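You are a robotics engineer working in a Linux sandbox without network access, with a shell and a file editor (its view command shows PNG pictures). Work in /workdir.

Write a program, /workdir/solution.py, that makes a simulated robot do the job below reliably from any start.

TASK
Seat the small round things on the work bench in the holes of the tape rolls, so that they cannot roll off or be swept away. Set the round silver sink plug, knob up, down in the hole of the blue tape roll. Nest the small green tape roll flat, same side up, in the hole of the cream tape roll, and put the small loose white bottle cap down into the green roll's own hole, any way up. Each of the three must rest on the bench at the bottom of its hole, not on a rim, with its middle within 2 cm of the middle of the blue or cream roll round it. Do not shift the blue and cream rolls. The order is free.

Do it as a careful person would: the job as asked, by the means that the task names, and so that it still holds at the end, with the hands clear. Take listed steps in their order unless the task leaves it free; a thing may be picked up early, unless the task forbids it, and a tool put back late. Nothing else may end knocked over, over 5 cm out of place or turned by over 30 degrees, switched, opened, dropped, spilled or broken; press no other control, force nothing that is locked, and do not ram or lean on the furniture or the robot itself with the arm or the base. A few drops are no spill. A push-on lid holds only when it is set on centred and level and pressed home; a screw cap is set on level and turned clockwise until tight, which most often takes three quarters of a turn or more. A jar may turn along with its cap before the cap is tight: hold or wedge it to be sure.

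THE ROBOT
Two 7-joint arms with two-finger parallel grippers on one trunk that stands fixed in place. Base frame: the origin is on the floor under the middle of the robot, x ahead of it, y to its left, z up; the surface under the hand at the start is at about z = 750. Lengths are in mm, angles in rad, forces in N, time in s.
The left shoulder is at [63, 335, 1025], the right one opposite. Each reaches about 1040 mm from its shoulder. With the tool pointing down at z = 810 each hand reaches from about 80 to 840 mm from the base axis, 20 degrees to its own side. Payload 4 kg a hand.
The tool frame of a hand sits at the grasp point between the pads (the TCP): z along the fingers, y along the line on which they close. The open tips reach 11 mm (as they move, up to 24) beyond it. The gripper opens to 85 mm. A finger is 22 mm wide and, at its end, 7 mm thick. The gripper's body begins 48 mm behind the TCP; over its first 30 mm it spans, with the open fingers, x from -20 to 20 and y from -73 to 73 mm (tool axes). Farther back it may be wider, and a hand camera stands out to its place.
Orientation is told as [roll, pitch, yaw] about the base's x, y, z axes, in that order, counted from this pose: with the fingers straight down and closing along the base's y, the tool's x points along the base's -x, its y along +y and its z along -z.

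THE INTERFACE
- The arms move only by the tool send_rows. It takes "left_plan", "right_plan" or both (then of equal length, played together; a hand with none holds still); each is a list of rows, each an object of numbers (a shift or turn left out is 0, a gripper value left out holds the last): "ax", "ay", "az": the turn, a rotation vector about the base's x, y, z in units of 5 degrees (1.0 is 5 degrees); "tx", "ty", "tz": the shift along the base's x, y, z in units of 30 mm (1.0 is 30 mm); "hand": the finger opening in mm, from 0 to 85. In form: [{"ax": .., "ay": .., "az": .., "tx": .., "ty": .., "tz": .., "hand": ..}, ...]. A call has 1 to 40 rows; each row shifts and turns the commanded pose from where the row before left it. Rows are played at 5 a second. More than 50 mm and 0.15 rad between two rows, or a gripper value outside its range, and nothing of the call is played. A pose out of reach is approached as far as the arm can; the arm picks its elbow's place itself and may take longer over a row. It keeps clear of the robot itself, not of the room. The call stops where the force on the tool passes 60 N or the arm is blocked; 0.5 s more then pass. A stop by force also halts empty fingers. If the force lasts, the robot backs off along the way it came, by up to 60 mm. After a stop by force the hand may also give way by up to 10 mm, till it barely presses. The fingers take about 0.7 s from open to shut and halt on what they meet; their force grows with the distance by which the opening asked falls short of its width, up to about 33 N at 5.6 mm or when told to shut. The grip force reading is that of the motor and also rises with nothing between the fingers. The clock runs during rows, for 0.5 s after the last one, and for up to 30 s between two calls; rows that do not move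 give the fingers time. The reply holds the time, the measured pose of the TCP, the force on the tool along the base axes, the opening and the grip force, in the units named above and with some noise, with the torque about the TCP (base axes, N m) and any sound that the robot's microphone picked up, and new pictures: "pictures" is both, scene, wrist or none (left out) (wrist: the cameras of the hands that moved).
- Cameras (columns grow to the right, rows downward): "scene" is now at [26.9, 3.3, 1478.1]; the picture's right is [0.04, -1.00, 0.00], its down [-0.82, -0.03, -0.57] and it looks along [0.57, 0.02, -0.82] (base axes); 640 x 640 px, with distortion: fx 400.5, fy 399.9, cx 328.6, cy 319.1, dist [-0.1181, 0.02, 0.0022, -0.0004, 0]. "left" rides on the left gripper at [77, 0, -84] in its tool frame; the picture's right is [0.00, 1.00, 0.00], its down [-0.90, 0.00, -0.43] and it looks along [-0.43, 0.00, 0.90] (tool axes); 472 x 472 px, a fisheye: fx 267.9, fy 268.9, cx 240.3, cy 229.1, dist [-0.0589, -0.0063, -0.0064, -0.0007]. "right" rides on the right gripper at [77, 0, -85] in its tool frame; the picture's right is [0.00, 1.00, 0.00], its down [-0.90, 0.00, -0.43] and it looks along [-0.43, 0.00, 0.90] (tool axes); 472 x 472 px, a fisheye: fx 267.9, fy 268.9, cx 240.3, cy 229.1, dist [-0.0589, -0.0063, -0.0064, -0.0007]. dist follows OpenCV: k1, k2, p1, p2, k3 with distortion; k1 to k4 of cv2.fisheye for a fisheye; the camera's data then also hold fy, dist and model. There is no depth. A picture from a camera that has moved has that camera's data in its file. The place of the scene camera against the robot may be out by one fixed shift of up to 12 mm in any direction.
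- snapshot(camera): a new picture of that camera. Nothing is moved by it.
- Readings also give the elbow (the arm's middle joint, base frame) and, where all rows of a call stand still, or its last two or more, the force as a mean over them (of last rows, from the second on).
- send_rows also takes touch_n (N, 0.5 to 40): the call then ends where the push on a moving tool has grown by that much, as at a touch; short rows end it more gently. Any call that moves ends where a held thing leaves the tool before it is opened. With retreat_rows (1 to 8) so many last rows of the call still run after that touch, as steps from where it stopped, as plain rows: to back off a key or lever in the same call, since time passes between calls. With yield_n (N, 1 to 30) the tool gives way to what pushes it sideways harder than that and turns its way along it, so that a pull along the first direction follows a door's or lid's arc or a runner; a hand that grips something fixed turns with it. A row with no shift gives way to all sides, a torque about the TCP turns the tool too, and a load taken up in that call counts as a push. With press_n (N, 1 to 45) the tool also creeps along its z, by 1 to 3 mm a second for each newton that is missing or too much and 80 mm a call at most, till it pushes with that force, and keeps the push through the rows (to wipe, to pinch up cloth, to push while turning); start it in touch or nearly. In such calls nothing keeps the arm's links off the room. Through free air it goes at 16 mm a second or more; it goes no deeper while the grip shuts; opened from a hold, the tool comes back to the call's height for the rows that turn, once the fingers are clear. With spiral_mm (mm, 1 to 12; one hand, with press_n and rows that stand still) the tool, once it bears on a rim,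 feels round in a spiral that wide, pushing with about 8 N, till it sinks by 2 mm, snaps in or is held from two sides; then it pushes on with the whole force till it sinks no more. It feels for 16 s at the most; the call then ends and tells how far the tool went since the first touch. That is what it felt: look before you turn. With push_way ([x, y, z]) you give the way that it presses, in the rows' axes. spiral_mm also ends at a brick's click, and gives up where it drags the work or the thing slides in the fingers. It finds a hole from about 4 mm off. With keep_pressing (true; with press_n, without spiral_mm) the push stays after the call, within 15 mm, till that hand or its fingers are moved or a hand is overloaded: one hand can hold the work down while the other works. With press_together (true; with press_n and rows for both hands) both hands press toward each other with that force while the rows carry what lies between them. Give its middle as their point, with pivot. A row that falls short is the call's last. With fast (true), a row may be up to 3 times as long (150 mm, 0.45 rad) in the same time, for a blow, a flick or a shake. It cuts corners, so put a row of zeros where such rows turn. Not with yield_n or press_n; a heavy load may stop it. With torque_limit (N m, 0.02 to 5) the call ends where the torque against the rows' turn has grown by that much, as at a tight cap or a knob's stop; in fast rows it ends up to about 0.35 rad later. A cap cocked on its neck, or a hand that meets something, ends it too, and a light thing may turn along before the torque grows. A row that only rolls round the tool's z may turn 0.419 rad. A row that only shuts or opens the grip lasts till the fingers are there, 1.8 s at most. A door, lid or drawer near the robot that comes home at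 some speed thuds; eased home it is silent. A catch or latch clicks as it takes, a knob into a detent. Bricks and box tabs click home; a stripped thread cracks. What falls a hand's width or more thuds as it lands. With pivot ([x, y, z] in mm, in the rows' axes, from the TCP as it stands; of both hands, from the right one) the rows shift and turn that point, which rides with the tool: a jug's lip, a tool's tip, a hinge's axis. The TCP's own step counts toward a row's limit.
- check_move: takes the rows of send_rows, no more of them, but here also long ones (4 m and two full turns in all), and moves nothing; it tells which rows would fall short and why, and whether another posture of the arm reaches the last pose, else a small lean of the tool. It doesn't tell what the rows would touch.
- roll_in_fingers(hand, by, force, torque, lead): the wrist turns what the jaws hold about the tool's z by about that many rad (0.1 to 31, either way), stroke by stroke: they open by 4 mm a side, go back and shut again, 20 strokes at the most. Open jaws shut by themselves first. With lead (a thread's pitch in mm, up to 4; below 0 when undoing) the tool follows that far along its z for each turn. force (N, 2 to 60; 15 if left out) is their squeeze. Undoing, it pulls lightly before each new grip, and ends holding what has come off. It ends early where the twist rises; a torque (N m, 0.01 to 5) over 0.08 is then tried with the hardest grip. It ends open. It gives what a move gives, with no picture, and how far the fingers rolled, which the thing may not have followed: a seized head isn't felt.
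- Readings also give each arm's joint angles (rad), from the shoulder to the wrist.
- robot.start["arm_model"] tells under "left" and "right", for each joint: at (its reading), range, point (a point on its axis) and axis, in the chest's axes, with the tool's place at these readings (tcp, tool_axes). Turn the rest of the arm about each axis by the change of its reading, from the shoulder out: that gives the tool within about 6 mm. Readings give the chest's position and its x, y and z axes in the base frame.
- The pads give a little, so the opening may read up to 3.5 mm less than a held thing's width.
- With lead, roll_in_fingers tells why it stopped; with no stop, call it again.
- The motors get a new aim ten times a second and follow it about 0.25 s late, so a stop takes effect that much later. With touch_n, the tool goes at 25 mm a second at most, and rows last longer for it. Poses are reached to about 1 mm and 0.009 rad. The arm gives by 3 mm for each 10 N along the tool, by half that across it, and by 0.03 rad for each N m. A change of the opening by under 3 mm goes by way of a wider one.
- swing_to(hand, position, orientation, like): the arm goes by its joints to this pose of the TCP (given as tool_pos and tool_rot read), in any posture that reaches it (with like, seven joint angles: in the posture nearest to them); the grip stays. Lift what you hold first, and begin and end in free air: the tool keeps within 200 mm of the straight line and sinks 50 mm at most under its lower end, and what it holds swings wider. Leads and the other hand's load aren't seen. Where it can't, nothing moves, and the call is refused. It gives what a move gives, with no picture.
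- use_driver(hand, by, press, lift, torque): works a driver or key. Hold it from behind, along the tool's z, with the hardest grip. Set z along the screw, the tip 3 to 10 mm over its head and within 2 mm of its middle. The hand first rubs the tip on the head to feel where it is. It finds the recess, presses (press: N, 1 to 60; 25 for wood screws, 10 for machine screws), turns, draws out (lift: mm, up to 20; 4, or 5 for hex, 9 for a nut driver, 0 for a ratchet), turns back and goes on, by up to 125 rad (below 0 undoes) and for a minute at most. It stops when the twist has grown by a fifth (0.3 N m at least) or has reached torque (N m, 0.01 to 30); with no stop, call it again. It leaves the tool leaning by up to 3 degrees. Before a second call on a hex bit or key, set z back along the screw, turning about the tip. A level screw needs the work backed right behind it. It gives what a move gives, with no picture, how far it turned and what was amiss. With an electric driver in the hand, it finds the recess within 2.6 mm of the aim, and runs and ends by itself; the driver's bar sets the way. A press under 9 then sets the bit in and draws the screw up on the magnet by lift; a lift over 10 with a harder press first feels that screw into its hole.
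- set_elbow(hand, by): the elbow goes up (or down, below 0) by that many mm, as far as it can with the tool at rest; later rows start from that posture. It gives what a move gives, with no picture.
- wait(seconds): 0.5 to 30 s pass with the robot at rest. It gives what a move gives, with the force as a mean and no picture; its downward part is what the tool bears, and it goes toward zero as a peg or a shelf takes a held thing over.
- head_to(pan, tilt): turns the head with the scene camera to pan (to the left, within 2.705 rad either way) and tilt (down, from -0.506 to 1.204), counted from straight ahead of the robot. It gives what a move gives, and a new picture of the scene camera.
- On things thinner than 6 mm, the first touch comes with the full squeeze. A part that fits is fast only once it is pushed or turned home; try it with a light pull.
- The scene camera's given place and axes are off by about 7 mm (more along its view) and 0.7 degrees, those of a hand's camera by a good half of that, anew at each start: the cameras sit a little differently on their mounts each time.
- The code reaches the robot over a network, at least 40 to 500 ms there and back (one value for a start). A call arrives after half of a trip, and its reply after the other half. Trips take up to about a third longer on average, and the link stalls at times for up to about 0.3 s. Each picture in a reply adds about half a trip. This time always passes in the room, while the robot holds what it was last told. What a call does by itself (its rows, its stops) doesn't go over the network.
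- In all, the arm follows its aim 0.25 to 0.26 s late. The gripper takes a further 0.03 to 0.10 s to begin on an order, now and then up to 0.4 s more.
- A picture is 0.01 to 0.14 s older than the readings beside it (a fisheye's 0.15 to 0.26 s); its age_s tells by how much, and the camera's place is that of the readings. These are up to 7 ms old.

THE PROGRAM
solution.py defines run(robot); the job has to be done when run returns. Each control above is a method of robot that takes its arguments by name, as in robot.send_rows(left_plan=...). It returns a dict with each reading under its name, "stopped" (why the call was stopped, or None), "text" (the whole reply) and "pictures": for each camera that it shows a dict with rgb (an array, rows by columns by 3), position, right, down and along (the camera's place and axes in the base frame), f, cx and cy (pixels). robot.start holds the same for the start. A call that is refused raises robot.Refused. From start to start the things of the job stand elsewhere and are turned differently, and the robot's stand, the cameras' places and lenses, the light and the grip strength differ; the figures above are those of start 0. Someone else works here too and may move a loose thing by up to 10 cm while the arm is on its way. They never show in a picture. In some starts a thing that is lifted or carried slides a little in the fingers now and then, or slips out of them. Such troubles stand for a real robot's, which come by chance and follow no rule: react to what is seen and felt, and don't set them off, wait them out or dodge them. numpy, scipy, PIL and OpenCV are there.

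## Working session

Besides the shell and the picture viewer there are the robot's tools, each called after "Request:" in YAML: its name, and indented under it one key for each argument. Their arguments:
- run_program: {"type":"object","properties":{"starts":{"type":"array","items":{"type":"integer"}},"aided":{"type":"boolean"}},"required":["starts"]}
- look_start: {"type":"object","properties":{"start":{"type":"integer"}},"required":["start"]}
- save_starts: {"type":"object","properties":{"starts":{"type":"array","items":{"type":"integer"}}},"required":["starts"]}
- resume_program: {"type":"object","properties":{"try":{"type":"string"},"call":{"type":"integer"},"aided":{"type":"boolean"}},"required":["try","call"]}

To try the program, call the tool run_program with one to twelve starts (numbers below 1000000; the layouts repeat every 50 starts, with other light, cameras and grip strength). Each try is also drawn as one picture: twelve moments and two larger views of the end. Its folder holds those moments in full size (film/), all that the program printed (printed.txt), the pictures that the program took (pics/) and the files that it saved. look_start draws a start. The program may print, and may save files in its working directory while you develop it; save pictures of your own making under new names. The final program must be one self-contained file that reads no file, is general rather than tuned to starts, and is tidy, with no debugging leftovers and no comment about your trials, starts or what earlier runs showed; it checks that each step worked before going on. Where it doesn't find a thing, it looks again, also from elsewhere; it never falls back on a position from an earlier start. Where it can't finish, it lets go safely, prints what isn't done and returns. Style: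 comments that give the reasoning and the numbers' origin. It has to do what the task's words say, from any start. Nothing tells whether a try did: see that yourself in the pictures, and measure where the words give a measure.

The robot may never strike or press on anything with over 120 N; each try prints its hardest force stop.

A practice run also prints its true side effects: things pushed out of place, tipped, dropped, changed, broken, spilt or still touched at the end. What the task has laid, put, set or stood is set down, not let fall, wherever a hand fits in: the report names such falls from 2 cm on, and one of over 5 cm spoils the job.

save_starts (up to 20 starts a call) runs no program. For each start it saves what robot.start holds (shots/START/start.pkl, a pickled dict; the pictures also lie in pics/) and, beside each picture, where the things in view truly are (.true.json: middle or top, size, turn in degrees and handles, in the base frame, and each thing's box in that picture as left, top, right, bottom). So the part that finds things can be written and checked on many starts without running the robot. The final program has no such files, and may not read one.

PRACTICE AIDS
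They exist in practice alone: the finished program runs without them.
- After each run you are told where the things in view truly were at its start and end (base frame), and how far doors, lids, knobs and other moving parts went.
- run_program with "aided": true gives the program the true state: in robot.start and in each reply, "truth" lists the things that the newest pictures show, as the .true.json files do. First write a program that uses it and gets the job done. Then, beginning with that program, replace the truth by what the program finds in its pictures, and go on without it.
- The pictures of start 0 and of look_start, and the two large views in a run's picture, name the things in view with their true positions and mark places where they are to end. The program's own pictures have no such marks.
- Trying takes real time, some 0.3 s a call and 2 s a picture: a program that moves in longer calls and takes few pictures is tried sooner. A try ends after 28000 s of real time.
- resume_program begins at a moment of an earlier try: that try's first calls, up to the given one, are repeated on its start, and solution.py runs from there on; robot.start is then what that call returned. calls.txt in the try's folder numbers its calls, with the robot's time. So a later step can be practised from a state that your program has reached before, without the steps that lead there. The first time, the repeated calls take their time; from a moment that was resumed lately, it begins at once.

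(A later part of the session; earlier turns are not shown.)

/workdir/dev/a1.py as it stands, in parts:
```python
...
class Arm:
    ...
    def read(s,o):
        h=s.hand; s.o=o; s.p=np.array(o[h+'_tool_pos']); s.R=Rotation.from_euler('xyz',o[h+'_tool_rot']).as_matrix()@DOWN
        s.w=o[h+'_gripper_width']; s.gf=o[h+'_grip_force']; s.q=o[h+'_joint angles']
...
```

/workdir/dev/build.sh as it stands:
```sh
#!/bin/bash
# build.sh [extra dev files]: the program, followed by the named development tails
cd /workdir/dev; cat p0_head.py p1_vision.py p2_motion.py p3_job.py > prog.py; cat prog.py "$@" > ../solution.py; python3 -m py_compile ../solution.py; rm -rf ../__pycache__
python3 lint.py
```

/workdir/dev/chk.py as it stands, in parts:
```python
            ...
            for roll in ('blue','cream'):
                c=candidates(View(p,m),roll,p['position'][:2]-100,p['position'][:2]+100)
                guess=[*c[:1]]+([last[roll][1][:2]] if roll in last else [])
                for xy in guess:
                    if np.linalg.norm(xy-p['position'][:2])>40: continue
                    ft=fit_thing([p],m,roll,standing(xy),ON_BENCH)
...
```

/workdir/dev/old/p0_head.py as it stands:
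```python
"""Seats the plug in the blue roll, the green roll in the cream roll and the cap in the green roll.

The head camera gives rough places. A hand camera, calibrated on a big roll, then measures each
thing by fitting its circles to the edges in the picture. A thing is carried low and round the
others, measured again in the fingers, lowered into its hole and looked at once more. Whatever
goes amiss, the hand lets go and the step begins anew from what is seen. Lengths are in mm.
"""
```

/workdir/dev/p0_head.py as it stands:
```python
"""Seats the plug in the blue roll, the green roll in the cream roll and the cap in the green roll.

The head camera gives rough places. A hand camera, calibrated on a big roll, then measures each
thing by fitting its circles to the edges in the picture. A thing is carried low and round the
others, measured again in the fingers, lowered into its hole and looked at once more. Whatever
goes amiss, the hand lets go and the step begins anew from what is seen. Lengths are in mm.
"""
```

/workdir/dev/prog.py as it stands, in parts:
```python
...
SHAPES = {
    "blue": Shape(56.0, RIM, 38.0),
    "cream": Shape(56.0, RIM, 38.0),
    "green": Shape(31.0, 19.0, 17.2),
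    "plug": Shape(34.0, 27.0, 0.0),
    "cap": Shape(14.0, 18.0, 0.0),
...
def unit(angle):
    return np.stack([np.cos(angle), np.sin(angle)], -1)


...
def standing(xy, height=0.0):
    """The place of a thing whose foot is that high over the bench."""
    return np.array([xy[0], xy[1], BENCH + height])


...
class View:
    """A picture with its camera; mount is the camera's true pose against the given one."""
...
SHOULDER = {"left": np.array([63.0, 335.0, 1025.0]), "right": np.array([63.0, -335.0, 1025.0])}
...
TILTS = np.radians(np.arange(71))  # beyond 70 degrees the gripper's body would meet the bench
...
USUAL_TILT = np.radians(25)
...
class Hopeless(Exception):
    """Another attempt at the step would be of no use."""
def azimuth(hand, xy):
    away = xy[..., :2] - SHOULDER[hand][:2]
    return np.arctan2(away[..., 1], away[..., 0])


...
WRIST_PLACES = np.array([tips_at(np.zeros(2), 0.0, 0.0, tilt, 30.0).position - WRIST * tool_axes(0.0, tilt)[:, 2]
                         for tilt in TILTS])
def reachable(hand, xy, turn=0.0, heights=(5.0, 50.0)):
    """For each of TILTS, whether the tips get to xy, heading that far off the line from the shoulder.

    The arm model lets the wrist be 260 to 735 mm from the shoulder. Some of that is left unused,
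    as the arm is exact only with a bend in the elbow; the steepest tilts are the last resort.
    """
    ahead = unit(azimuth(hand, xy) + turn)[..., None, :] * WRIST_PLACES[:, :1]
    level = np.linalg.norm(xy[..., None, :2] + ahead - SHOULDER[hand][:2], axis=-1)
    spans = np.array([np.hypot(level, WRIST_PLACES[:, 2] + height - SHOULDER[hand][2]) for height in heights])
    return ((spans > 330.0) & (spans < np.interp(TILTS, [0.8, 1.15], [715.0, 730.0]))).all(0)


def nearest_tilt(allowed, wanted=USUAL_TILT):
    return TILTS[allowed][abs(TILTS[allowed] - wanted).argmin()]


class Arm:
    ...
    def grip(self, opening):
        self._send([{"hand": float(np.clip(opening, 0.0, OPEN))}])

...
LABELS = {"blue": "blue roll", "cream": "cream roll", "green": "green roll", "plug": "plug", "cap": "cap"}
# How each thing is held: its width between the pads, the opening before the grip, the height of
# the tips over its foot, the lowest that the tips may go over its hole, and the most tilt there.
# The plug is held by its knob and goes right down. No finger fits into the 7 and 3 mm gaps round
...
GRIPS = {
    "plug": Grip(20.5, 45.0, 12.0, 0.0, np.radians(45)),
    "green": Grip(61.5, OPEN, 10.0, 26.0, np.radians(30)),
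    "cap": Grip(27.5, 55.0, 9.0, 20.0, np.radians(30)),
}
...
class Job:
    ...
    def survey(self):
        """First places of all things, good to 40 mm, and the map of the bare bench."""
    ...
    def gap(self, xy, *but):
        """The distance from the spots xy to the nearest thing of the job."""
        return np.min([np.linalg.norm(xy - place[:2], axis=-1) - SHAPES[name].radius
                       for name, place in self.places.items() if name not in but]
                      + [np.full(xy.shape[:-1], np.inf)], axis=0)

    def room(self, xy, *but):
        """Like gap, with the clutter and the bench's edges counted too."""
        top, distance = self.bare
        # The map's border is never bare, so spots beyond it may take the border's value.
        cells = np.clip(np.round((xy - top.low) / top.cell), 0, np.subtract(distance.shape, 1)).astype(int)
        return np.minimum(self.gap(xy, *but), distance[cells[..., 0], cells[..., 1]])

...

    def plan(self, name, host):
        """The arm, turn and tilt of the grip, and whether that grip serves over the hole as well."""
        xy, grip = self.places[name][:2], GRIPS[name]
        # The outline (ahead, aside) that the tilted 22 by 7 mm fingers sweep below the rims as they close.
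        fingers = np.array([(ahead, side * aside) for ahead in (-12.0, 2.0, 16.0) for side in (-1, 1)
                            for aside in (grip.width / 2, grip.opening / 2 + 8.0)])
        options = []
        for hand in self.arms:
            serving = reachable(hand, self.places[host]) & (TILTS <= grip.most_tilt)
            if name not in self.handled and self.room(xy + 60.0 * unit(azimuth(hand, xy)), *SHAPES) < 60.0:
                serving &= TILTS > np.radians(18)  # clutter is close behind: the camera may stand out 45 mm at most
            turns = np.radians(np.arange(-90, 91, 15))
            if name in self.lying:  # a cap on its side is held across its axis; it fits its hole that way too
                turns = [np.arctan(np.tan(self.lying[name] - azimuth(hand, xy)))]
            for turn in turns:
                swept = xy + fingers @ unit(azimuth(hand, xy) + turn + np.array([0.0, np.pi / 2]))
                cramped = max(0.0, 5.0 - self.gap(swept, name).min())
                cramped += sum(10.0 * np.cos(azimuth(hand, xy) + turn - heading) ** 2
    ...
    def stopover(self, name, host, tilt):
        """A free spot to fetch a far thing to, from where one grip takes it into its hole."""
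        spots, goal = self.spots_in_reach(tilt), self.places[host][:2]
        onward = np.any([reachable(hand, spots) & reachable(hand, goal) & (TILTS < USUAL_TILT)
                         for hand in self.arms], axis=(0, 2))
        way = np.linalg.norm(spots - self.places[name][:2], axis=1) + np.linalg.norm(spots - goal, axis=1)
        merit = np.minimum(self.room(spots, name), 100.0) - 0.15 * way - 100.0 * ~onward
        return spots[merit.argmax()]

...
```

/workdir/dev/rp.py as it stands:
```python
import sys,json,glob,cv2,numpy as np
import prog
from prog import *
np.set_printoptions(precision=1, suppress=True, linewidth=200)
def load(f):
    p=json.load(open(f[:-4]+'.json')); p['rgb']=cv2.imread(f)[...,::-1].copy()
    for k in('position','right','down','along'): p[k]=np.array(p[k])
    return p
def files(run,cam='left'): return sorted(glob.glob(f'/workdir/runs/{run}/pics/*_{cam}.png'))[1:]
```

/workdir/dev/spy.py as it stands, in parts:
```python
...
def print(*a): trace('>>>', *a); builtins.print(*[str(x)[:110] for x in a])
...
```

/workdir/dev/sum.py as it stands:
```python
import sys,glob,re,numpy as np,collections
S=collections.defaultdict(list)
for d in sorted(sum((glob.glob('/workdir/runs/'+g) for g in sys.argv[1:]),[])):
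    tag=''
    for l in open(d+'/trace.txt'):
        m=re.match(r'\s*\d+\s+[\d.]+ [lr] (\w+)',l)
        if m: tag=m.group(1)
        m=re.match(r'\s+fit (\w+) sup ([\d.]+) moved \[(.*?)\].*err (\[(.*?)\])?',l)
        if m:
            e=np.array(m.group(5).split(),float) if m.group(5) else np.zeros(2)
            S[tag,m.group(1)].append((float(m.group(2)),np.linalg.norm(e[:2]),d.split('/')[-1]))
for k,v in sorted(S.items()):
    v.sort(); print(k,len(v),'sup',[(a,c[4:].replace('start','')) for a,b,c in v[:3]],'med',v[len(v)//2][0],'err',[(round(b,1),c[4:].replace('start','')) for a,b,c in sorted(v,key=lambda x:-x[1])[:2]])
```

View /workdir/dev/a.png

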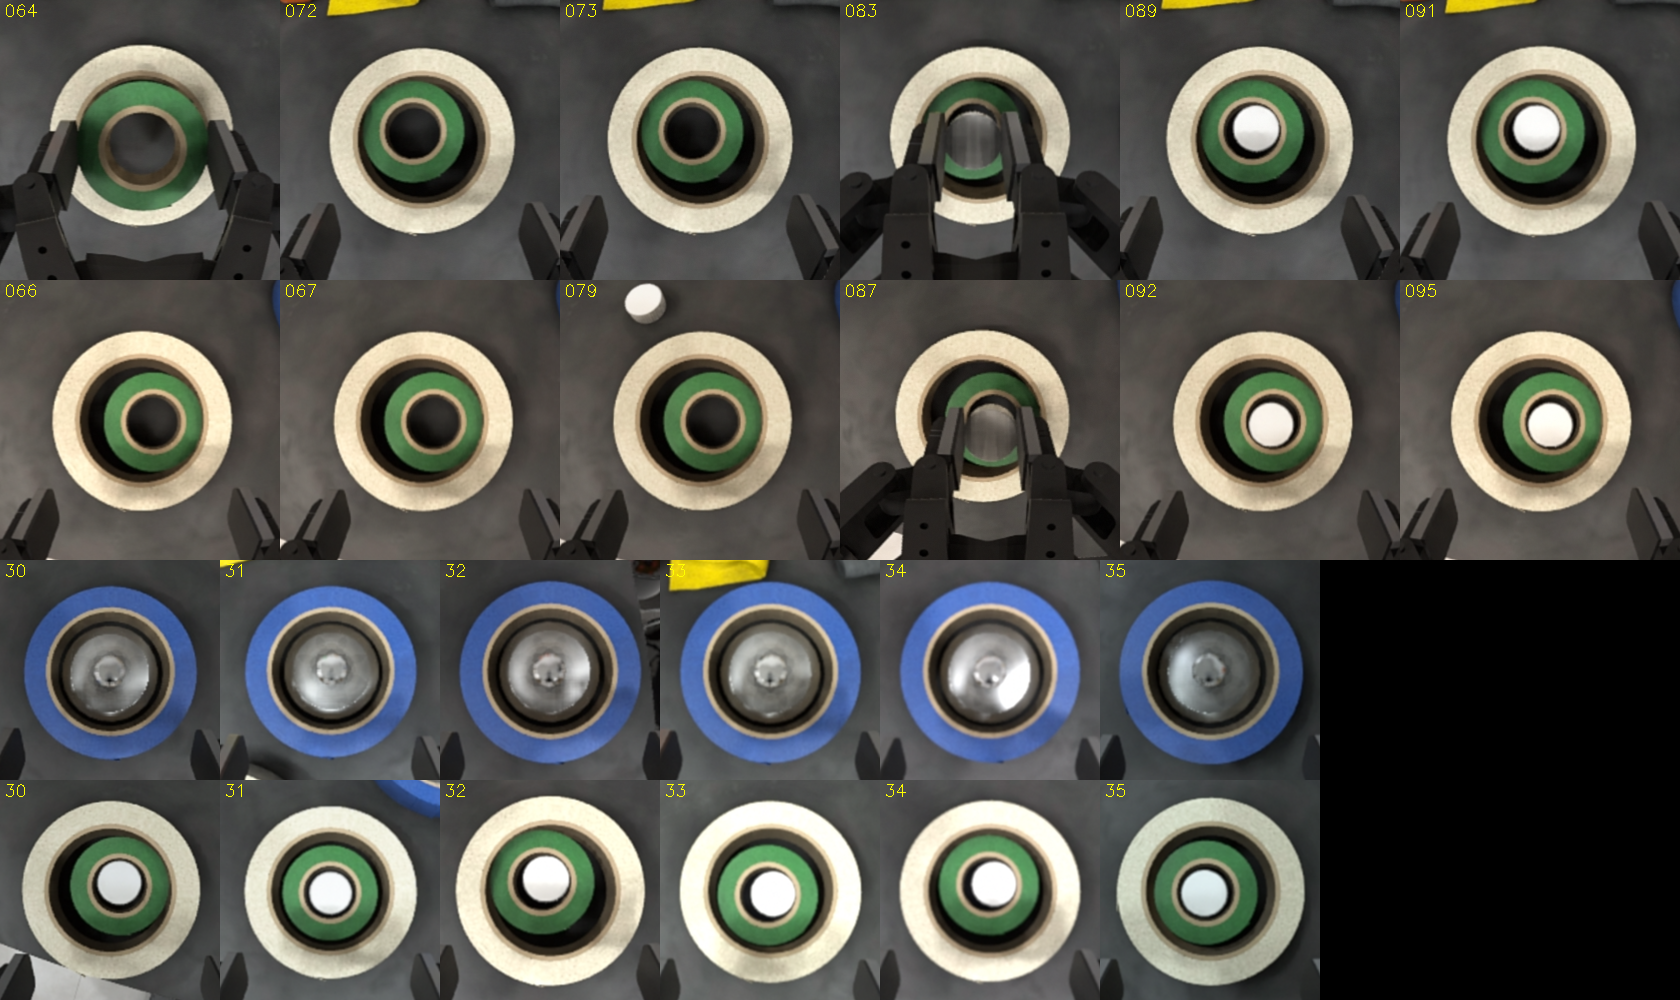

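```bash
cd /workdir/dev; sed -i "s/\[:2\])>40: continue/[:2])>(40 if roll in first else 110): continue/; s/p\['position'\]\[:2\]-100,p\['position'\]\[:2\]+100/p['position'][:2]-160,p['position'][:2]+160/" chk.py; python3 chk.py '024_*' '025_*'
cat > t_sweep.py <<'E'
"""Plans offline with holes and things put at random on the surveyed bare bench."""
from rp import *
import pickle,collections,os,multiprocessing as mp
class R: Refused=KeyError
def job(s):
    d=[d for d in sorted(glob.glob('/workdir/runs/0[12]*_start*')) if int(d.split('start')[1])%50==s][-1]
    r=R(); r.start=pickle.load(open(f'/workdir/shots/{s}/start.pkl','rb'))
    j=Job(r); j.head_view=lambda aside=0: View(load(sorted(glob.glob(d+'/pics/*_scene.png'))[1])); j.survey(); return j
def chain_of(j,name,host,rng):
    out=[]
    for k in range(5):
        try:
            p=j.plan(name,host); j.arm=j.arms[p.hand]
            for a in j.arms.values(): a.parked=a is not j.arm
            out.append(f"{p.hand[0]}{round(np.degrees(p.tilt))}")
            if p.direct: return out,'ok'
            j.places[name]=standing(j.stopover(name,host,p.tilt)+rng.normal(0,1.5,2)); j.handled.add(name)
        except Hopeless as e: return out,str(e)
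    return out,'LOOP'
def one(s):
    rng=np.random.default_rng(s); j=job(s); P0=dict(j.places); res=[]
    spots=j.bare[0].xy[::2,::2].reshape(-1,2); spots=spots[j.room(spots,*SHAPES)>55]
    centre=np.mean([P0['blue'][:2],P0['cream'][:2],P0['cap'][:2]],0)
    for t in range(25):
        for name,host in (('plug','blue'),('green','cream'),('cap','cream')):
            j.places=dict(P0); j.handled=set()
            for a in j.arms.values(): a.parked=True
            if t:
                for n in (host,name):
                    ok=spots[(np.linalg.norm(spots-P0[n][:2],axis=1)<110)&(j.gap(spots,n)>SHAPES[n].radius+15)]
                    if len(ok): j.places[n]=standing(rng.choice(ok))
            a,b=j.places[name][:2].round(),j.places[host][:2].round()
            res.append((s,t,name,a,b,*chain_of(j,name,host,rng)))
    return res,P0
if __name__=='__main__':
    with mp.Pool() as P: O=P.map(one,range(50),1)
    Rs=sum((o[0] for o in O),[])
    for n in('blue','cream'):
        D=np.array([[np.linalg.norm(o[1][n][:2]-SHOULDER[h][:2]) for h in SHOULDER] for o in O]).min(1)
        print(n,'nearest shoulder',np.sort(D)[:5].round(),np.sort(D)[-5:].round())
    print('as laid out',collections.Counter((r[-1],len(r[-2])) for r in Rs if r[1]==0))
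    print('shuffled',collections.Counter((r[2],r[-1],len(r[-2])) for r in Rs if r[1]))
    for r in [r for r in Rs if r[-1]!='ok' and 'LOOP'==r[-1]][:14]: print(r)
    pickle.dump(Rs,open('sweep.pkl','wb'))
E
time OMP_NUM_THREADS=1 python3 t_sweep.py
```

```text
024_start36 blue [437.1 268.2] shift 0.1 (083_left) plug 0.4 | cream [557.3 394.4] shift 0.4 (085_left) green 3.5 cap 3.8
024_start37 blue [ 674.7 -171.4] shift 0.2 (096_left) plug 1.7 | cream [523.5 -82.3] shift 0.1 (099_left) green 3.2 cap 3.3
024_start38 blue [660.6 387. ] shift 0.4 (224_left) plug 1.6 | cream [342.2 499.3] shift 0.0 (006_left) green NONE cap NONE
024_start39 blue [ 759.5 -170.9] shift 0.2 (075_left) plug 0.9 | cream [604.2  42.5] shift 0.3 (078_left) green 2.0 cap 2.8
024_start40 blue [ 552.6 -263.9] shift 0.1 (075_left) plug 0.3 | cream [575.7 -41. ] shift 0.4 (078_left) green 3.2 cap 4.2
024_start41 blue [511.1 -35.2] shift 0.3 (085_left) plug 0.8 | cream [ 451.3 -179. ] shift 0.2 (088_left) green 4.3 cap 1.5
024_start42 blue [ 549.8 -305.5] shift 0.2 (067_left) plug 1.1 | cream [ 520.  -100.3] shift 0.1 (070_left) green 1.3 cap 1.2
025_start43 blue [ 683. -123.] shift 0.1 (101_left) plug 0.9 | cream [355.  -87.4] shift 0.2 (103_left) green 4.1 cap 7.2
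025_start44 blue [ 446.3 -182.8] shift 0.3 (098_left) plug 0.6 | cream [ 598.6 -139.6] shift 0.1 (101_left) green 3.5 cap 3.4
025_start45 blue [ 502.4 -366.8] shift 0.3 (068_left) plug 0.4 | cream [ 566.4 -103. ] shift 0.2 (071_left) green 2.4 cap 2.2
025_start46 blue [ 398.7 -215. ] shift 0.1 (078_left) plug 1.0 | cream [559.1 -57.2] shift 0.2 (080_left) green 4.1 cap 3.8
025_start47 blue [ 520.2 -360.3] shift 0.1 (088_left) plug 1.1 | cream [425.2 -62.5] shift 0.4 (091_left) green 3.7 cap 6.1
025_start48 blue [ 625.8 -153.1] shift 0.3 (087_left) plug 1.9 | cream [828.5  50.9] shift 0.1 (090_left) green 1.3 cap 2.2
025_start49 blue [518.4  54.6] shift 0.5 (072_left) plug 1.1 | cream [395.9 -99.9] shift 0.3 (075_left) green 1.2 cap 3.2
blue nearest shoulder [377. 378. 401. 408. 426.] [654. 660. 704. 716. 731.]
cream nearest shoulder [324. 370. 376. 396. 403.] [655. 682. 742. 767. 839.]
as laid out Counter({('ok', 1): 136, ('ok', 2): 14})
shuffled Counter({('cap', 'ok', 1): 1157, ('plug', 'ok', 1): 1035, ('green', 'ok', 1): 1003, ('green', 'ok', 2): 184, ('plug', 'ok', 2): 146, ('cap', 'ok', 2): 37, ('plug', 'the plug is out of reach', 0): 19, ('green', 'LOOP', 5): 12, ('cap', 'LOOP', 5): 5, ('green', 'the green roll is out of reach', 0): 1, ('cap', 'ok', 3): 1})
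(38, 11, 'cap', array([642., 520.]), array([338., 480.]), ['l25', 'l25', 'l25', 'l25', 'l25'], 'LOOP')
(38, 13, 'cap', array([506., 512.]), array([354., 472.]), ['l25', 'l25', 'l25', 'l25', 'l25'], 'LOOP')
(38, 14, 'green', array([418., 752.]), array([330., 504.]), ['l25', 'l25', 'l25', 'l25', 'l25'], 'LOOP')
(38, 19, 'cap', array([482., 480.]), array([338., 472.]), ['l21', 'l22', 'l23', 'l24', 'l23'], 'LOOP')
(38, 20, 'green', array([410., 736.]), array([338., 472.]), ['l25', 'l25', 'l25', 'l25', 'l25'], 'LOOP')
(38, 24, 'cap', array([522., 488.]), array([330., 488.]), ['l25', 'l25', 'l25', 'l25', 'l25'], 'LOOP')
(48, 1, 'green', array([914., 344.]), array([898.,   0.]), ['l27', 'l27', 'l27', 'l27', 'l27'], 'LOOP')
(48, 3, 'cap', array([810., -80.]), array([890., -32.]), ['r25', 'r25', 'r25', 'r25', 'r25'], 'LOOP')
(48, 4, 'green', array([882., 280.]), array([858., -40.]), ['l25', 'l25', 'l25', 'l25', 'l25'], 'LOOP')
(48, 5, 'green', array([802., 288.]), array([906., 104.]), ['l25', 'l25', 'l25', 'l25', 'l25'], 'LOOP')
(48, 8, 'green', array([858., 312.]), array([922., 120.]), ['l25', 'l25', 'l25', 'l25', 'l25'], 'LOOP')
(48, 9, 'green', array([898., 288.]), array([882.,   0.]), ['l25', 'l25', 'l25', 'l25', 'l25'], 'LOOP')
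(48, 10, 'green', array([914., 368.]), array([906.,  72.]), ['l27', 'l27', 'l27', 'l27', 'l28'], 'LOOP')
(48, 11, 'green', array([786., 256.]), array([882.,  16.]), ['l25', 'l25', 'l25', 'l25', 'l25'], 'LOOP')
real	0m42.063s
user	1m15.846s
sys	0m5.372s
```

View /workdir/dev/a.png

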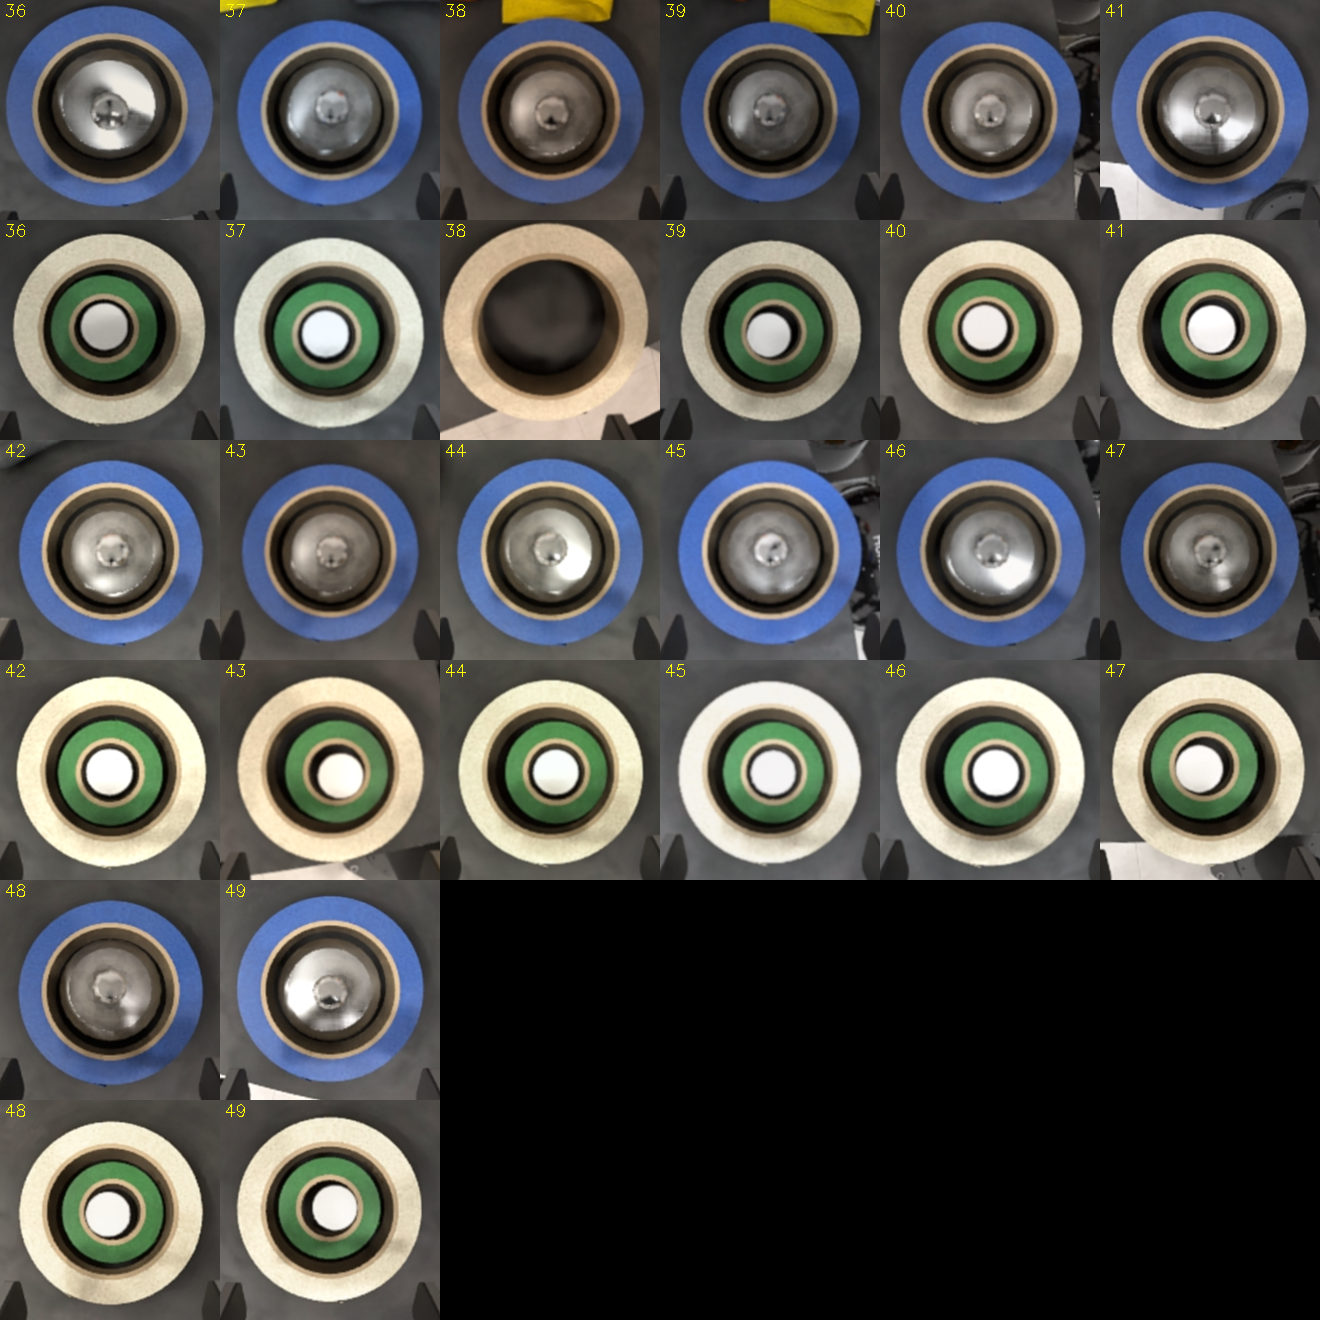

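```bash
cd /workdir/dev; cp prog.py prog_v26.py; python3 - <<'E'
p=open('p2_motion.py').read()
old=p[p.index("    The arm model lets the wrist be 260"):p.index("def nearest_tilt")]
new='''    The arm model lets the wrist be 260 to 735 mm from the shoulder. Only upright fingers go close
    in, where the steep forearm would make a tilted wrist flip; only the steepest tilts go far out,
    as the arm is exact only with a bend in the elbow.
    """
    ahead = unit(azimuth(hand, xy) + turn)[..., None, :] * WRIST_PLACES[:, :1]
    level = np.linalg.norm(xy[..., None, :2] + ahead - SHOULDER[hand][:2], axis=-1)
    spans = np.array([np.hypot(level, WRIST_PLACES[:, 2] + height - SHOULDER[hand][2]) for height in heights])
    least, most = np.interp(TILTS, [0.0, 0.15], [275.0, 330.0]), np.interp(TILTS, [0.8, 1.15], [715.0, 730.0])
    return ((spans > least) & (spans < most)).all(0)


'''
p=p.replace(old,new); open('p2_motion.py','w').write(p)
p=open('p3_job.py').read()
p=p.replace('''    def plan(self, name, host):
''','''    def serving_tilts(self, name, host):
        """For each hand, the tilts at which it can put the thing into its hole."""
        tilts = {hand: reachable(hand, self.places[host]) for hand in self.arms}
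        by_either = TILTS[tilts["left"] | tilts["right"]]
        if not by_either.size:
            raise Hopeless(f"the {LABELS[host]} is out of reach")
        most = max(GRIPS[name].most_tilt, by_either[:5].max())  # a far hole takes the least tilts that reach it
        return {hand: allowed & (TILTS <= most) for hand, allowed in tilts.items()}

    def plan(self, name, host):
''')
p=p.replace('''        for hand in self.arms:
            serving = reachable(hand, self.places[host]) & (TILTS <= grip.most_tilt)
''','''        for hand, serving in self.serving_tilts(name, host).items():
''')
old=p[p.index("        onward = np.any("):p.index("        return spots[merit.argmax()]")]
new='''        onward = np.max([(reachable(hand, spots) & serving).sum(1)
                         for hand, serving in self.serving_tilts(name, host).items()], axis=0)
        way = np.linalg.norm(spots - self.places[name][:2], axis=1) + np.linalg.norm(spots - goal, axis=1)
        # A choice of five tilts for the next grip leaves a margin for where the thing comes to stand.
        merit = np.minimum(self.room(spots, name), 100.0) - 0.15 * way + 100.0 * (onward >= min(5, onward.max()))
'''
p=p.replace(old,new)
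p=p.replace("the lowest that the tips may go over its hole, and the most tilt there.","the lowest that the tips may go over its hole, and the most tilt wanted.")
open('p3_job.py','w').write(p)
E
./build.sh spy.py; cp sweep.pkl sweep0.pkl; OMP_NUM_THREADS=1 python3 t_sweep.py; python3 - <<'E'
import pickle
A=pickle.load(open('sweep0.pkl','rb')); B=pickle.load(open('sweep.pkl','rb'))
for a,b in zip(A,B):
    if a[1]==0 and a[-2]!=b[-2]: print(a[0],a[2],a[-2],b[-2])
print([(r[0],r[2],r[3]) for r in B if 'reach' in r[-1]])
print([(r[0],r[2],r[3],r[4],r[-2]) for r in B if len(r[-2])>2])
E
```

```text
unused [] undefined [] 970 lines; long []
blue nearest shoulder [377. 378. 401. 408. 426.] [654. 660. 704. 716. 731.]
cream nearest shoulder [324. 370. 376. 396. 403.] [655. 682. 742. 767. 839.]
as laid out Counter({('ok', 1): 136, ('ok', 2): 14})
shuffled Counter({('cap', 'ok', 1): 1169, ('plug', 'ok', 1): 1035, ('green', 'ok', 1): 1014, ('green', 'ok', 2): 185, ('plug', 'ok', 2): 148, ('cap', 'ok', 2): 31, ('plug', 'the plug is out of reach', 0): 17, ('green', 'the green roll is out of reach', 0): 1})
11 plug ['r55', 'r26'] ['r55', 'r31']
18 plug ['l51', 'l30'] ['l51', 'l41']
24 plug ['r54', 'r26'] ['r54', 'r39']
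34 plug ['l48', 'l25'] ['l48', 'l33']
38 green ['l0'] ['l4']
38 cap ['l0'] ['l4']
[(11, 'plug', array([1066.,   48.])), (11, 'plug', array([1050.,   64.])), (11, 'plug', array([1066.,   56.])), (12, 'plug', array([1050.,   48.])), (18, 'plug', array([1066.,  144.])), (18, 'plug', array([1074.,  152.])), (18, 'plug', array([1058.,   88.])), (24, 'plug', array([1058.,    8.])), (24, 'plug', array([1066.,   32.])), (24, 'plug', array([1042.,   -8.])), (24, 'plug', array([1074.,    8.])), (24, 'green', array([1050.,   64.])), (34, 'plug', array([1066.,   32.])), (34, 'plug', array([1058.,   40.])), (34, 'plug', array([1050.,   24.])), (46, 'plug', array([1074.,  120.])), (48, 'plug', array([1042.,   24.])), (48, 'plug', array([1050.,   48.]))]
[]
```

```bash
cd /workdir/dev; python3 - <<'E'
p=open('p3_job.py').read()
p=p.replace('''    def serving_tilts(self, name, host):
        """For each hand, the tilts at which it can put the thing into its hole."""''','''    def serving_tilts(self, host, most):
        """For each hand, the tilts up to most at which it reaches the hole."""''')
p=p.replace("        most = max(GRIPS[name].most_tilt, by_either[:5].max())  # a far hole takes the least tilts that reach it",
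"        most = max(most, by_either[:5].max())  # a far hole needs more, but takes the least that will do")
p=p.replace("        for hand, serving in self.serving_tilts(name, host).items():\n","        for hand, serving in self.serving_tilts(host, grip.most_tilt).items():\n")
p=p.replace("for hand, serving in self.serving_tilts(name, host).items()], axis=0)","for hand, serving in self.serving_tilts(host, USUAL_TILT).items()], axis=0)")
open('p3_job.py','w').write(p)
E
./build.sh spy.py; OMP_NUM_THREADS=1 python3 t_sweep.py; python3 - <<'E'
import pickle
A=pickle.load(open('sweep0.pkl','rb')); B=pickle.load(open('sweep.pkl','rb'))
for a,b in zip(A,B):
    if a[1]==0 and a[-2]!=b[-2]: print(a[0],a[2],a[-2],b[-2])
E
```

```text
unused [] undefined [] 970 lines; long []
blue nearest shoulder [377. 378. 401. 408. 426.] [654. 660. 704. 716. 731.]
cream nearest shoulder [324. 370. 376. 396. 403.] [655. 682. 742. 767. 839.]
as laid out Counter({('ok', 1): 136, ('ok', 2): 14})
shuffled Counter({('cap', 'ok', 1): 1169, ('plug', 'ok', 1): 1035, ('green', 'ok', 1): 1014, ('green', 'ok', 2): 185, ('plug', 'ok', 2): 148, ('cap', 'ok', 2): 31, ('plug', 'the plug is out of reach', 0): 17, ('green', 'the green roll is out of reach', 0): 1})
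11 plug ['r55', 'r26'] ['r55', 'r25']
24 plug ['r54', 'r26'] ['r54', 'r25']
38 green ['l0'] ['l4']
38 cap ['l0'] ['l4']
```

Request:
run_program:
  starts: [38,88]
  aided: true

```text
start 38: the program ran to its end; ended at 141 s after 56 calls; force stops 0; side effects: none; picture: runs/028_start38/film.png
truly, at the start (base frame, mm): plug middle [716.0, 728.0, 763.0], turned -157.0 degrees; work bench top [729.0, 724.0, 750.0], turned -90.0 degrees; insulating tape middle [456.0, 748.0, 759.0], turned -146.0 degrees; yellow oil bottle cap middle [570.0, 490.0, 759.0], turned -90.0 degrees; masking tape middle [342.0, 499.0, 762.0], turned -90.0 degrees; masking tape middle [660.0, 387.0, 762.0], turned -90.0 degrees; paper cup middle [764.0, 523.0, 778.0], turned -90.0 degrees; orange applicator sponge middle [762.0, 458.0, 762.0]; grey helmet visor middle [738.0, 893.0, 860.0], turned to -0.0 degrees (shut 0.0, open 75.0)
truly, at the end (base frame, mm): plug middle [659.0, 386.0, 763.0], turned 176.0 degrees; work bench top [729.0, 724.0, 750.0], turned -90.0 degrees; insulating tape middle [342.0, 505.0, 759.0], turned -163.0 degrees; yellow oil bottle cap middle [342.0, 504.0, 759.0], turned -75.0 degrees; masking tape middle [342.0, 499.0, 762.0], turned -90.0 degrees
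truly, parts that move: grey helmet visor turns from 0 (shut) to 75 (open) degrees: -0 at the start, -0 to -0 on the way, -0 at the end; white helmet visor turns from 0 (shut) to 75 (open) degrees: -0 at the start, -0 to -0 on the way, -0 at the end
Done: the plug, the green roll and the cap are seen seated.

start 88: the program ran to its end; ended at 157 s after 56 calls; force stops 0; side effects: none; picture: runs/028_start88/film.png
truly, at the start (base frame, mm): plug middle [716.0, 728.0, 763.0], turned -157.0 degrees; work bench top [729.0, 724.0, 750.0], turned -90.0 degrees; insulating tape middle [456.0, 748.0, 759.0], turned -146.0 degrees; yellow oil bottle cap middle [570.0, 490.0, 759.0], turned -90.0 degrees; masking tape middle [342.0, 499.0, 762.0], turned -90.0 degrees
truly, at the end (base frame, mm): plug middle [660.0, 387.0, 763.0], turned 177.0 degrees; work bench top [729.0, 724.0, 750.0], turned -90.0 degrees; insulating tape middle [340.0, 506.0, 759.0], turned -163.0 degrees; yellow oil bottle cap middle [339.0, 506.0, 759.0], turned -68.0 degrees; masking tape middle [342.0, 499.0, 762.0], turned -90.0 degrees
truly, parts that move: white helmet visor turns from 0 (shut) to 75 (open) degrees: -0 at the start, -0 to -0 on the way, -0 at the end; grey helmet visor turns from 0 (shut) to 75 (open) degrees: -0 at the start, -0 to -0 on the way, -0 at the end
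Done: the plug, the green roll and the cap are seen seated.
```

```bash
cd /workdir/dev; grep -v "sup 0.[01]" ../runs/028_start38/trace.txt | sed -n '1,200p' | awk '/plan \(.green/{on=1} on' | cut -c1-150 | head -48; python3 sum.py '028_*'
```

```text
    plan ('green', 'cream') left 0 4 True
 22   66.2 l look       n11 [304.5 476.9 821.4] w 85.3 0.0 q [-0.4  0.4  0.1  2.3 -0.1  0.4  0.1]  
    look cream 60.0 cream [0.1 0.3]
 23   69.8 l look       n10 [426.4 726.8 924.3] w 85.3 0.0 q [-0.7  0.5  0.2  1.7 -0.2  0.7  0.2]  
    look green 160.0 green [0.6 0.  0.5] cap [-0.2 -0.7  0. ]
 24   72.8 l look       n6  [428.4 719.9 824.2] w 85.3 0.0 q [-0.7  0.6  0.2  1.8 -0.2  0.4  0.2]  
    look green 60.0 green [0.5 0.1 0.5]
    plan ('green', 'cream') left 0 4 True
 25   75.6 l pick       n5  [458.3 750.2 816. ] w 85.3 0.1 q [-0.8  0.8  0.1  1.4 -0.1  0.9  0.1]  
      fit green sup 1.0 moved [0. 0. 0.] err [0.5 0.2 0.5] 0
 26   78.2 l pick       n8  [457.  748.3 778.2] w 85.3 0.1 q [-0.8  0.9  0.1  1.4 -0.1  0.8  0.1]  
 27   79.2 l pick       n1  [457.3 748.8 779.7] w 85.3 0.1 q [-0.8  0.9  0.1  1.4 -0.1  0.8  0.1]  
 28   80.2 l pick       n1  [456.2 748.1 779.6] w 85.3 0.0 q [-0.8  0.9  0.1  1.4 -0.1  0.8  0.1]  
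 29   81.6 l pick       n1  [456.3 748.2 779.8] w 60.3 13.7 q [-0.8  0.9  0.1  1.4 -0.1  0.8  0.1]  
    route [456.5 748.2] [370. 540.] [342.1 499.3]
 30   84.6 l carry      n11 [394.4 601.3 795.6] w 60.3 13.1 q [-0.6  0.6  0.1  2.  -0.1  0.5  0.1]  
          truth green ((394.0, 601.0, 775.0), 0)
      fit green sup 0.91 moved [-0.3 -0.4 -0.2] err [0.3 0.  0.1] 0
 31   87.6 l carry      n10 [343.7 500.6 820.8] w 60.3 13.4 q [-0.5  0.4  0.   2.3 -0.   0.4  0.1]  
          truth green ((343.0, 500.0, 800.0), 0)
      fit cream sup 0.52 moved [ 0.4 -0.2  0. ] err [0.5 0.1] 
      fit green sup 0.66 moved [1.  0.5 1. ] err [1.3 0.8 1.3] 0
 32   89.2 l seat       n3  [342.3 499.9 810.6] w 60.3 13.6 q [-0.5  0.4  0.   2.3 -0.   0.4  0.1]  
 33   90.2 l seat       n1  [342.  498.5 811. ] w 60.3 13.8 q [-0.5  0.4  0.   2.3 -0.   0.3  0.1]  
 34   91.8 l seat       n4  [342.1 498.8 795.6] w 60.3 13.6 q [-0.5  0.5  0.   2.3 -0.1  0.3  0.1]  
 35   93.0 l seat       n1  [342.1 498.8 795.7] w 74.1 0.0 q [-0.5  0.5  0.   2.3 -0.1  0.3  0.1]  
 36   94.4 l clear_hand n3  [341.4 498.2 825.6] w 74.1 0.0 q [-0.5  0.4  0.   2.3 -0.   0.4  0.1]  
 37   96.0 l look       n4  [304.1 475.7 821.4] w 84.6 0.2 q [-0.5  0.4  0.1  2.3 -0.   0.4  0.1]  
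          truth green ((342.0, 505.0, 759.0), 0)
    look cream 60.0 green [-0.1  0.   0.5] cream [0.3 0.4]
    plan ('cap', 'green') left 0 4 True
 38   98.5 l look       n4  [303.7 480.7 821.4] w 84.6 0.1 q [-0.5  0.4  0.1  2.3 -0.   0.4  0.1]  
    look green 60.0 green [ 0.1 -0.3  0.5] cream [0.3 0.4]
 39  101.9 l look       n8  [530.6 476.7 820.5] w 84.6 0.0 q [-0.3  0.6  0.   1.9 -0.   0.4  0. ]  
    look cap 60.0 blue [ 0.5 -0.1] cap [0.3 0.  0. ]
    plan ('cap', 'green') left 0 4 True
 40  104.5 l pick       n5  [571.9 491.2 817.9] w 54.9 0.0 q [-0.3  0.7  0.   1.6 -0.   0.8  0. ]  
      fit cap sup 0.93 moved [-0.1  0.   0. ] err [0.2 0.1 0. ] 0
 41  107.1 l pick       n8  [570.3 490.8 781.9] w 54.9 0.1 q [-0.3  0.8  0.   1.6 -0.   0.7  0. ]  
 42  108.1 l pick       n1  [570.3 489.4 783.2] w 54.9 0.1 q [-0.3  0.8  0.   1.6 -0.   0.7  0. ]  
 43  110.1 l pick       n1  [570.  489.4 784.2] w 27.6 16.2 q [-0.3  0.8  0.   1.6 -0.   0.7  0. ]  
    route [570.2 490.1] [456.1 497.4] [342.1 504.7]
 44  112.9 l carry      n10 [442.5 500.1 798.5] w 27.6 16.8 q [-0.4  0.6  0.   2.  -0.   0.5  0. ]  
          truth cap ((443.0, 500.0, 773.0), 0)
      fit cap sup 0.72 moved [0.1 0.2 0. ] err [-0.1  0.4  0.3] 0
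 45  115.7 l carry      n9  [341.8 504.4 827.1] w 27.6 15.6 q [-0.5  0.4  0.1  2.3 -0.1  0.4  0.1]  
          truth cap ((342.0, 505.0, 802.0), 0)
      fit green sup 0.58 moved [0. 0. 0.] err [ 0.1 -0.3  0.5] 0
('calibrate', 'cream') 32 sup [(0.0, '38'), (0.0, '88'), (0.02, '88')] med 0.08 err [(np.float64(164.4), '38'), (np.float64(158.3), '88')]
('carry', 'blue') 2 sup [(0.59, '88'), (0.62, '38')] med 0.62 err [(np.float64(1.0), '88'), (np.float64(0.5), '38')]
('carry', 'cap') 4 sup [(0.62, '38'), (0.66, '88'), (0.72, '38')] med 0.72 err [(np.float64(1.2), '88'), (np.float64(1.1), '88')]
('carry', 'cream') 2 sup [(0.51, '88'), (0.52, '38')] med 0.52 err [(np.float64(0.6), '88'), (np.float64(0.5), '38')]
('carry', 'green') 6 sup [(0.53, '88'), (0.58, '38'), (0.66, '38')] med 0.7 err [(np.float64(1.5), '38'), (np.float64(1.0), '88')]
('carry', 'plug') 4 sup [(0.68, '88'), (0.69, '38'), (0.75, '88')] med 0.75 err [(np.float64(1.3), '88'), (np.float64(1.3), '38')]
('pick', 'cap') 2 sup [(0.93, '38'), (0.95, '88')] med 0.95 err [(np.float64(1.2), '88'), (np.float64(0.2), '38')]
('pick', 'green') 2 sup [(1.0, '88'), (1.0, '38')] med 1.0 err [(np.float64(0.5), '38'), (np.float64(0.4), '88')]
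('pick', 'plug') 2 sup [(0.83, '88'), (0.86, '38')] med 0.86 err [(np.float64(0.9), '88'), (np.float64(0.9), '38')]
```

```bash
cd /workdir/dev; cat > far.py <<'E'

# ---- development only: as if the holes were so far that they need 39 to 43 degrees of tilt
_serving = Job.serving_tilts
def _far(self, host, most):
    if host == 'blue': return _serving(self, host, most)
    return {h: reachable(h, self.places[host]) & (TILTS > np.radians(38.5)) & (TILTS < np.radians(43.5)) for h in self.arms}
Job.serving_tilts = _far
E
./build.sh spy.py far.py
```

```text
unused [] undefined [] 970 lines; long []
```

Request:
run_program:
  starts: [48,82]
  aided: true

```text
start 48: the program ran to its end; ended at 179 s after 72 calls; force stops 0; side effects: none; picture: runs/029_start48/film.png
truly, at the start (base frame, mm): plug middle [981.0, 16.0, 763.0], turned -109.0 degrees; work bench top [1027.0, -3.0, 750.0], turned -135.0 degrees; insulating tape middle [807.0, 314.0, 759.0], turned -37.0 degrees; yellow oil bottle cap middle [750.0, -56.0, 759.0], turned -135.0 degrees; masking tape middle [626.0, -153.0, 762.0], turned -135.0 degrees; orange applicator sponge middle [863.0, -215.0, 762.0]; yellow polishing cloth middle [836.0, -294.0, 754.0]; grey buffing cloth middle [717.0, -439.0, 759.0]; masking tape middle [829.0, 51.0, 762.0], turned -135.0 degrees; paper cup middle [910.0, -170.0, 778.0], turned -135.0 degrees
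truly, at the end (base frame, mm): plug middle [625.0, -153.0, 763.0], turned -134.0 degrees; work bench top [1027.0, -3.0, 750.0], turned -135.0 degrees; insulating tape middle [828.0, 51.0, 759.0], turned -50.0 degrees; yellow oil bottle cap middle [831.0, 51.0, 759.0], turned -126.0 degrees; matt black helmet middle [349.0, -740.0, 764.0], turned -45.0 degrees; yellow glue pack middle [805.0, -511.0, 881.0], turned -133.0 degrees; white glaze bottle cap middle [816.0, -594.0, 883.0], turned -135.0 degrees; grey buffing cloth middle [717.0, -439.0, 759.0]; yellow oil bottle middle [789.0, -566.0, 821.0], turned -135.0 degrees; brown compound tub lid middle [839.0, -538.0, 860.0], turned -135.0 degrees
truly, parts that move: white helmet visor turns from 0 (shut) to 75 (open) degrees: -0 at the start, -0 to -0 on the way, -0 at the end; grey helmet visor turns from 0 (shut) to 75 (open) degrees: -0 at the start, -0 to -0 on the way, -0 at the end
Done: the plug, the green roll and the cap are seen seated.

start 82: the program ran to its end; ended at 254 s after 104 calls; force stops 0; side effects: none; picture: runs/029_start82/film.png
truly, at the start (base frame, mm): plug middle [766.0, 61.0, 763.0], turned 29.0 degrees; work bench top [1063.0, -39.0, 750.0], turned -135.0 degrees; insulating tape middle [941.0, 84.0, 759.0], turned -80.0 degrees; yellow oil bottle cap middle [785.0, -92.0, 759.0], turned -135.0 degrees; masking tape middle [600.0, -360.0, 762.0], turned -135.0 degrees; masking tape middle [716.0, -232.0, 762.0], turned -135.0 degrees; grey buffing cloth middle [752.0, -474.0, 759.0]; yellow polishing cloth middle [871.0, -329.0, 754.0]; yellow glue pack middle [840.0, -547.0, 881.0], turned -133.0 degrees; orange applicator sponge middle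 [898.0, -250.0, 762.0]; yellow oil bottle middle [824.0, -602.0, 821.0], turned -135.0 degrees; brown compound tub lid middle [874.0, -573.0, 860.0], turned -135.0 degrees; cork sanding block middle [890.0, -508.0, 772.0], turned -132.0 degrees; paper cup middle [945.0, -206.0, 778.0], turned -135.0 degrees; white glaze bottle cap middle [851.0, -629.0, 883.0], turned -135.0 degrees; brown compound tub middle [875.0, -572.0, 808.0], turned -135.0 degrees
truly, at the end (base frame, mm): plug middle [600.0, -360.0, 763.0], turned -3.0 degrees; work bench top [1063.0, -39.0, 750.0], turned -135.0 degrees; insulating tape middle [717.0, -234.0, 759.0], turned -113.0 degrees; yellow oil bottle cap middle [715.0, -234.0, 759.0], turned -142.0 degrees; masking tape middle [600.0, -360.0, 762.0], turned -135.0 degrees; matt black helmet middle [384.0, -776.0, 764.0], turned -45.0 degrees; yellow glue pack middle [840.0, -547.0, 881.0], turned -133.0 degrees; grey buffing cloth middle [752.0, -474.0, 759.0]
truly, parts that move: black and yellow helmet visor turns from 0 (shut) to 75 (open) degrees: -0 at the start, -0 to -0 on the way, -0 at the end; grey helmet visor turns from 0 (shut) to 75 (open) degrees: -0 at the start, -0 to -0 on the way, -0 at the end; white helmet visor turns from 0 (shut) to 75 (open) degrees: -0 at the start, -0 to -0 on the way, -0 at the end
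plug: stopped in row 19 (right hand): the held thing left the tool; the commanded pose is now the measured one
plug: it is not at rest; looking again
plug: it is not at rest; looking again
green roll: stopped in row 19 (left hand): the held thing left the tool; the commanded pose is now the measure
Done: the plug, the green roll and the cap are seen seated.
```

```bash
cd /workdir/dev; grep -h "plan\|>>>" ../runs/029_*/trace.txt | cut -c1-120; python3 sum.py '029_*' | grep -v calib; python3 chk.py '029_*'
```

```text
    plan ('plug', 'blue') left 0 59 False
    plan ('plug', 'blue') left 0 53 False
    plan ('plug', 'blue') left 0 36 True
    plan ('green', 'cream') left 0 39 True
    plan ('green', 'cream') left 0 39 True
    plan ('cap', 'green') left 0 39 True
    plan ('cap', 'green') left 0 39 True
>>> Done: the plug, the green roll and the cap are seen seated.
    plan ('plug', 'blue') right 0 25 True
    plan ('plug', 'blue') right 0 25 True
>>> plug: stopped in row 19 (right hand): the held thing left the tool; the commanded pose is now the measured one; look
>>> plug: it is not at rest; looking again
>>> plug: it is not at rest; looking again
    plan ('plug', 'blue') right 0 25 True
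    plan ('green', 'cream') left 0 39 True
    plan ('green', 'cream') left 0 39 True
>>> green roll: stopped in row 19 (left hand): the held thing left the tool; the commanded pose is now the measured one;
    plan ('green', 'cream') left 0 39 True
    plan ('cap', 'green') left 0 39 True
    plan ('cap', 'green') left 0 39 True
>>> Done: the plug, the green roll and the cap are seen seated.
('carry', 'blue') 2 sup [(0.46, '48'), (0.65, '82')] med 0.65 err [(np.float64(0.5), '48'), (np.float64(0.4), '82')]
('carry', 'cap') 4 sup [(0.47, '48'), (0.53, '82'), (0.81, '48')] med 0.81 err [(np.float64(0.8), '48'), (np.float64(0.6), '82')]
('carry', 'cream') 2 sup [(0.41, '82'), (0.56, '48')] med 0.56 err [(np.float64(0.9), '82'), (np.float64(0.7), '48')]
('carry', 'green') 6 sup [(0.36, '82'), (0.43, '48'), (0.49, '82')] med 0.54 err [(np.float64(0.8), '48'), (np.float64(0.8), '48')]
('carry', 'plug') 4 sup [(0.62, '48'), (0.72, '82'), (0.74, '48')] med 0.74 err [(np.float64(0.7), '48'), (np.float64(0.6), '82')]
('pick', 'cap') 2 sup [(1.0, '82'), (1.0, '48')] med 1.0 err [(np.float64(1.1), '48'), (np.float64(0.3), '82')]
('pick', 'green') 3 sup [(0.99, '82'), (1.0, '48'), (1.0, '82')] med 1.0 err [(np.float64(0.9), '82'), (np.float64(0.5), '82')]
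('pick', 'plug') 4 sup [(0.81, '48'), (0.85, '48'), (0.85, '82')] med 0.85 err [(np.float64(0.7), '82'), (np.float64(0.6), '48')]
029_start48 blue [ 625.6 -153.2] shift 0.0 (090_left) plug 1.1 | cream [828.2  51.2] shift 0.3 (093_left) green 0.5 cap 1.9
029_start82 blue [ 600.9 -359.5] shift 1.3 (129_left) plug 0.2 | cream [ 716.6 -232.3] shift 0.2 (131_left) green 1.2 cap 2.0
```

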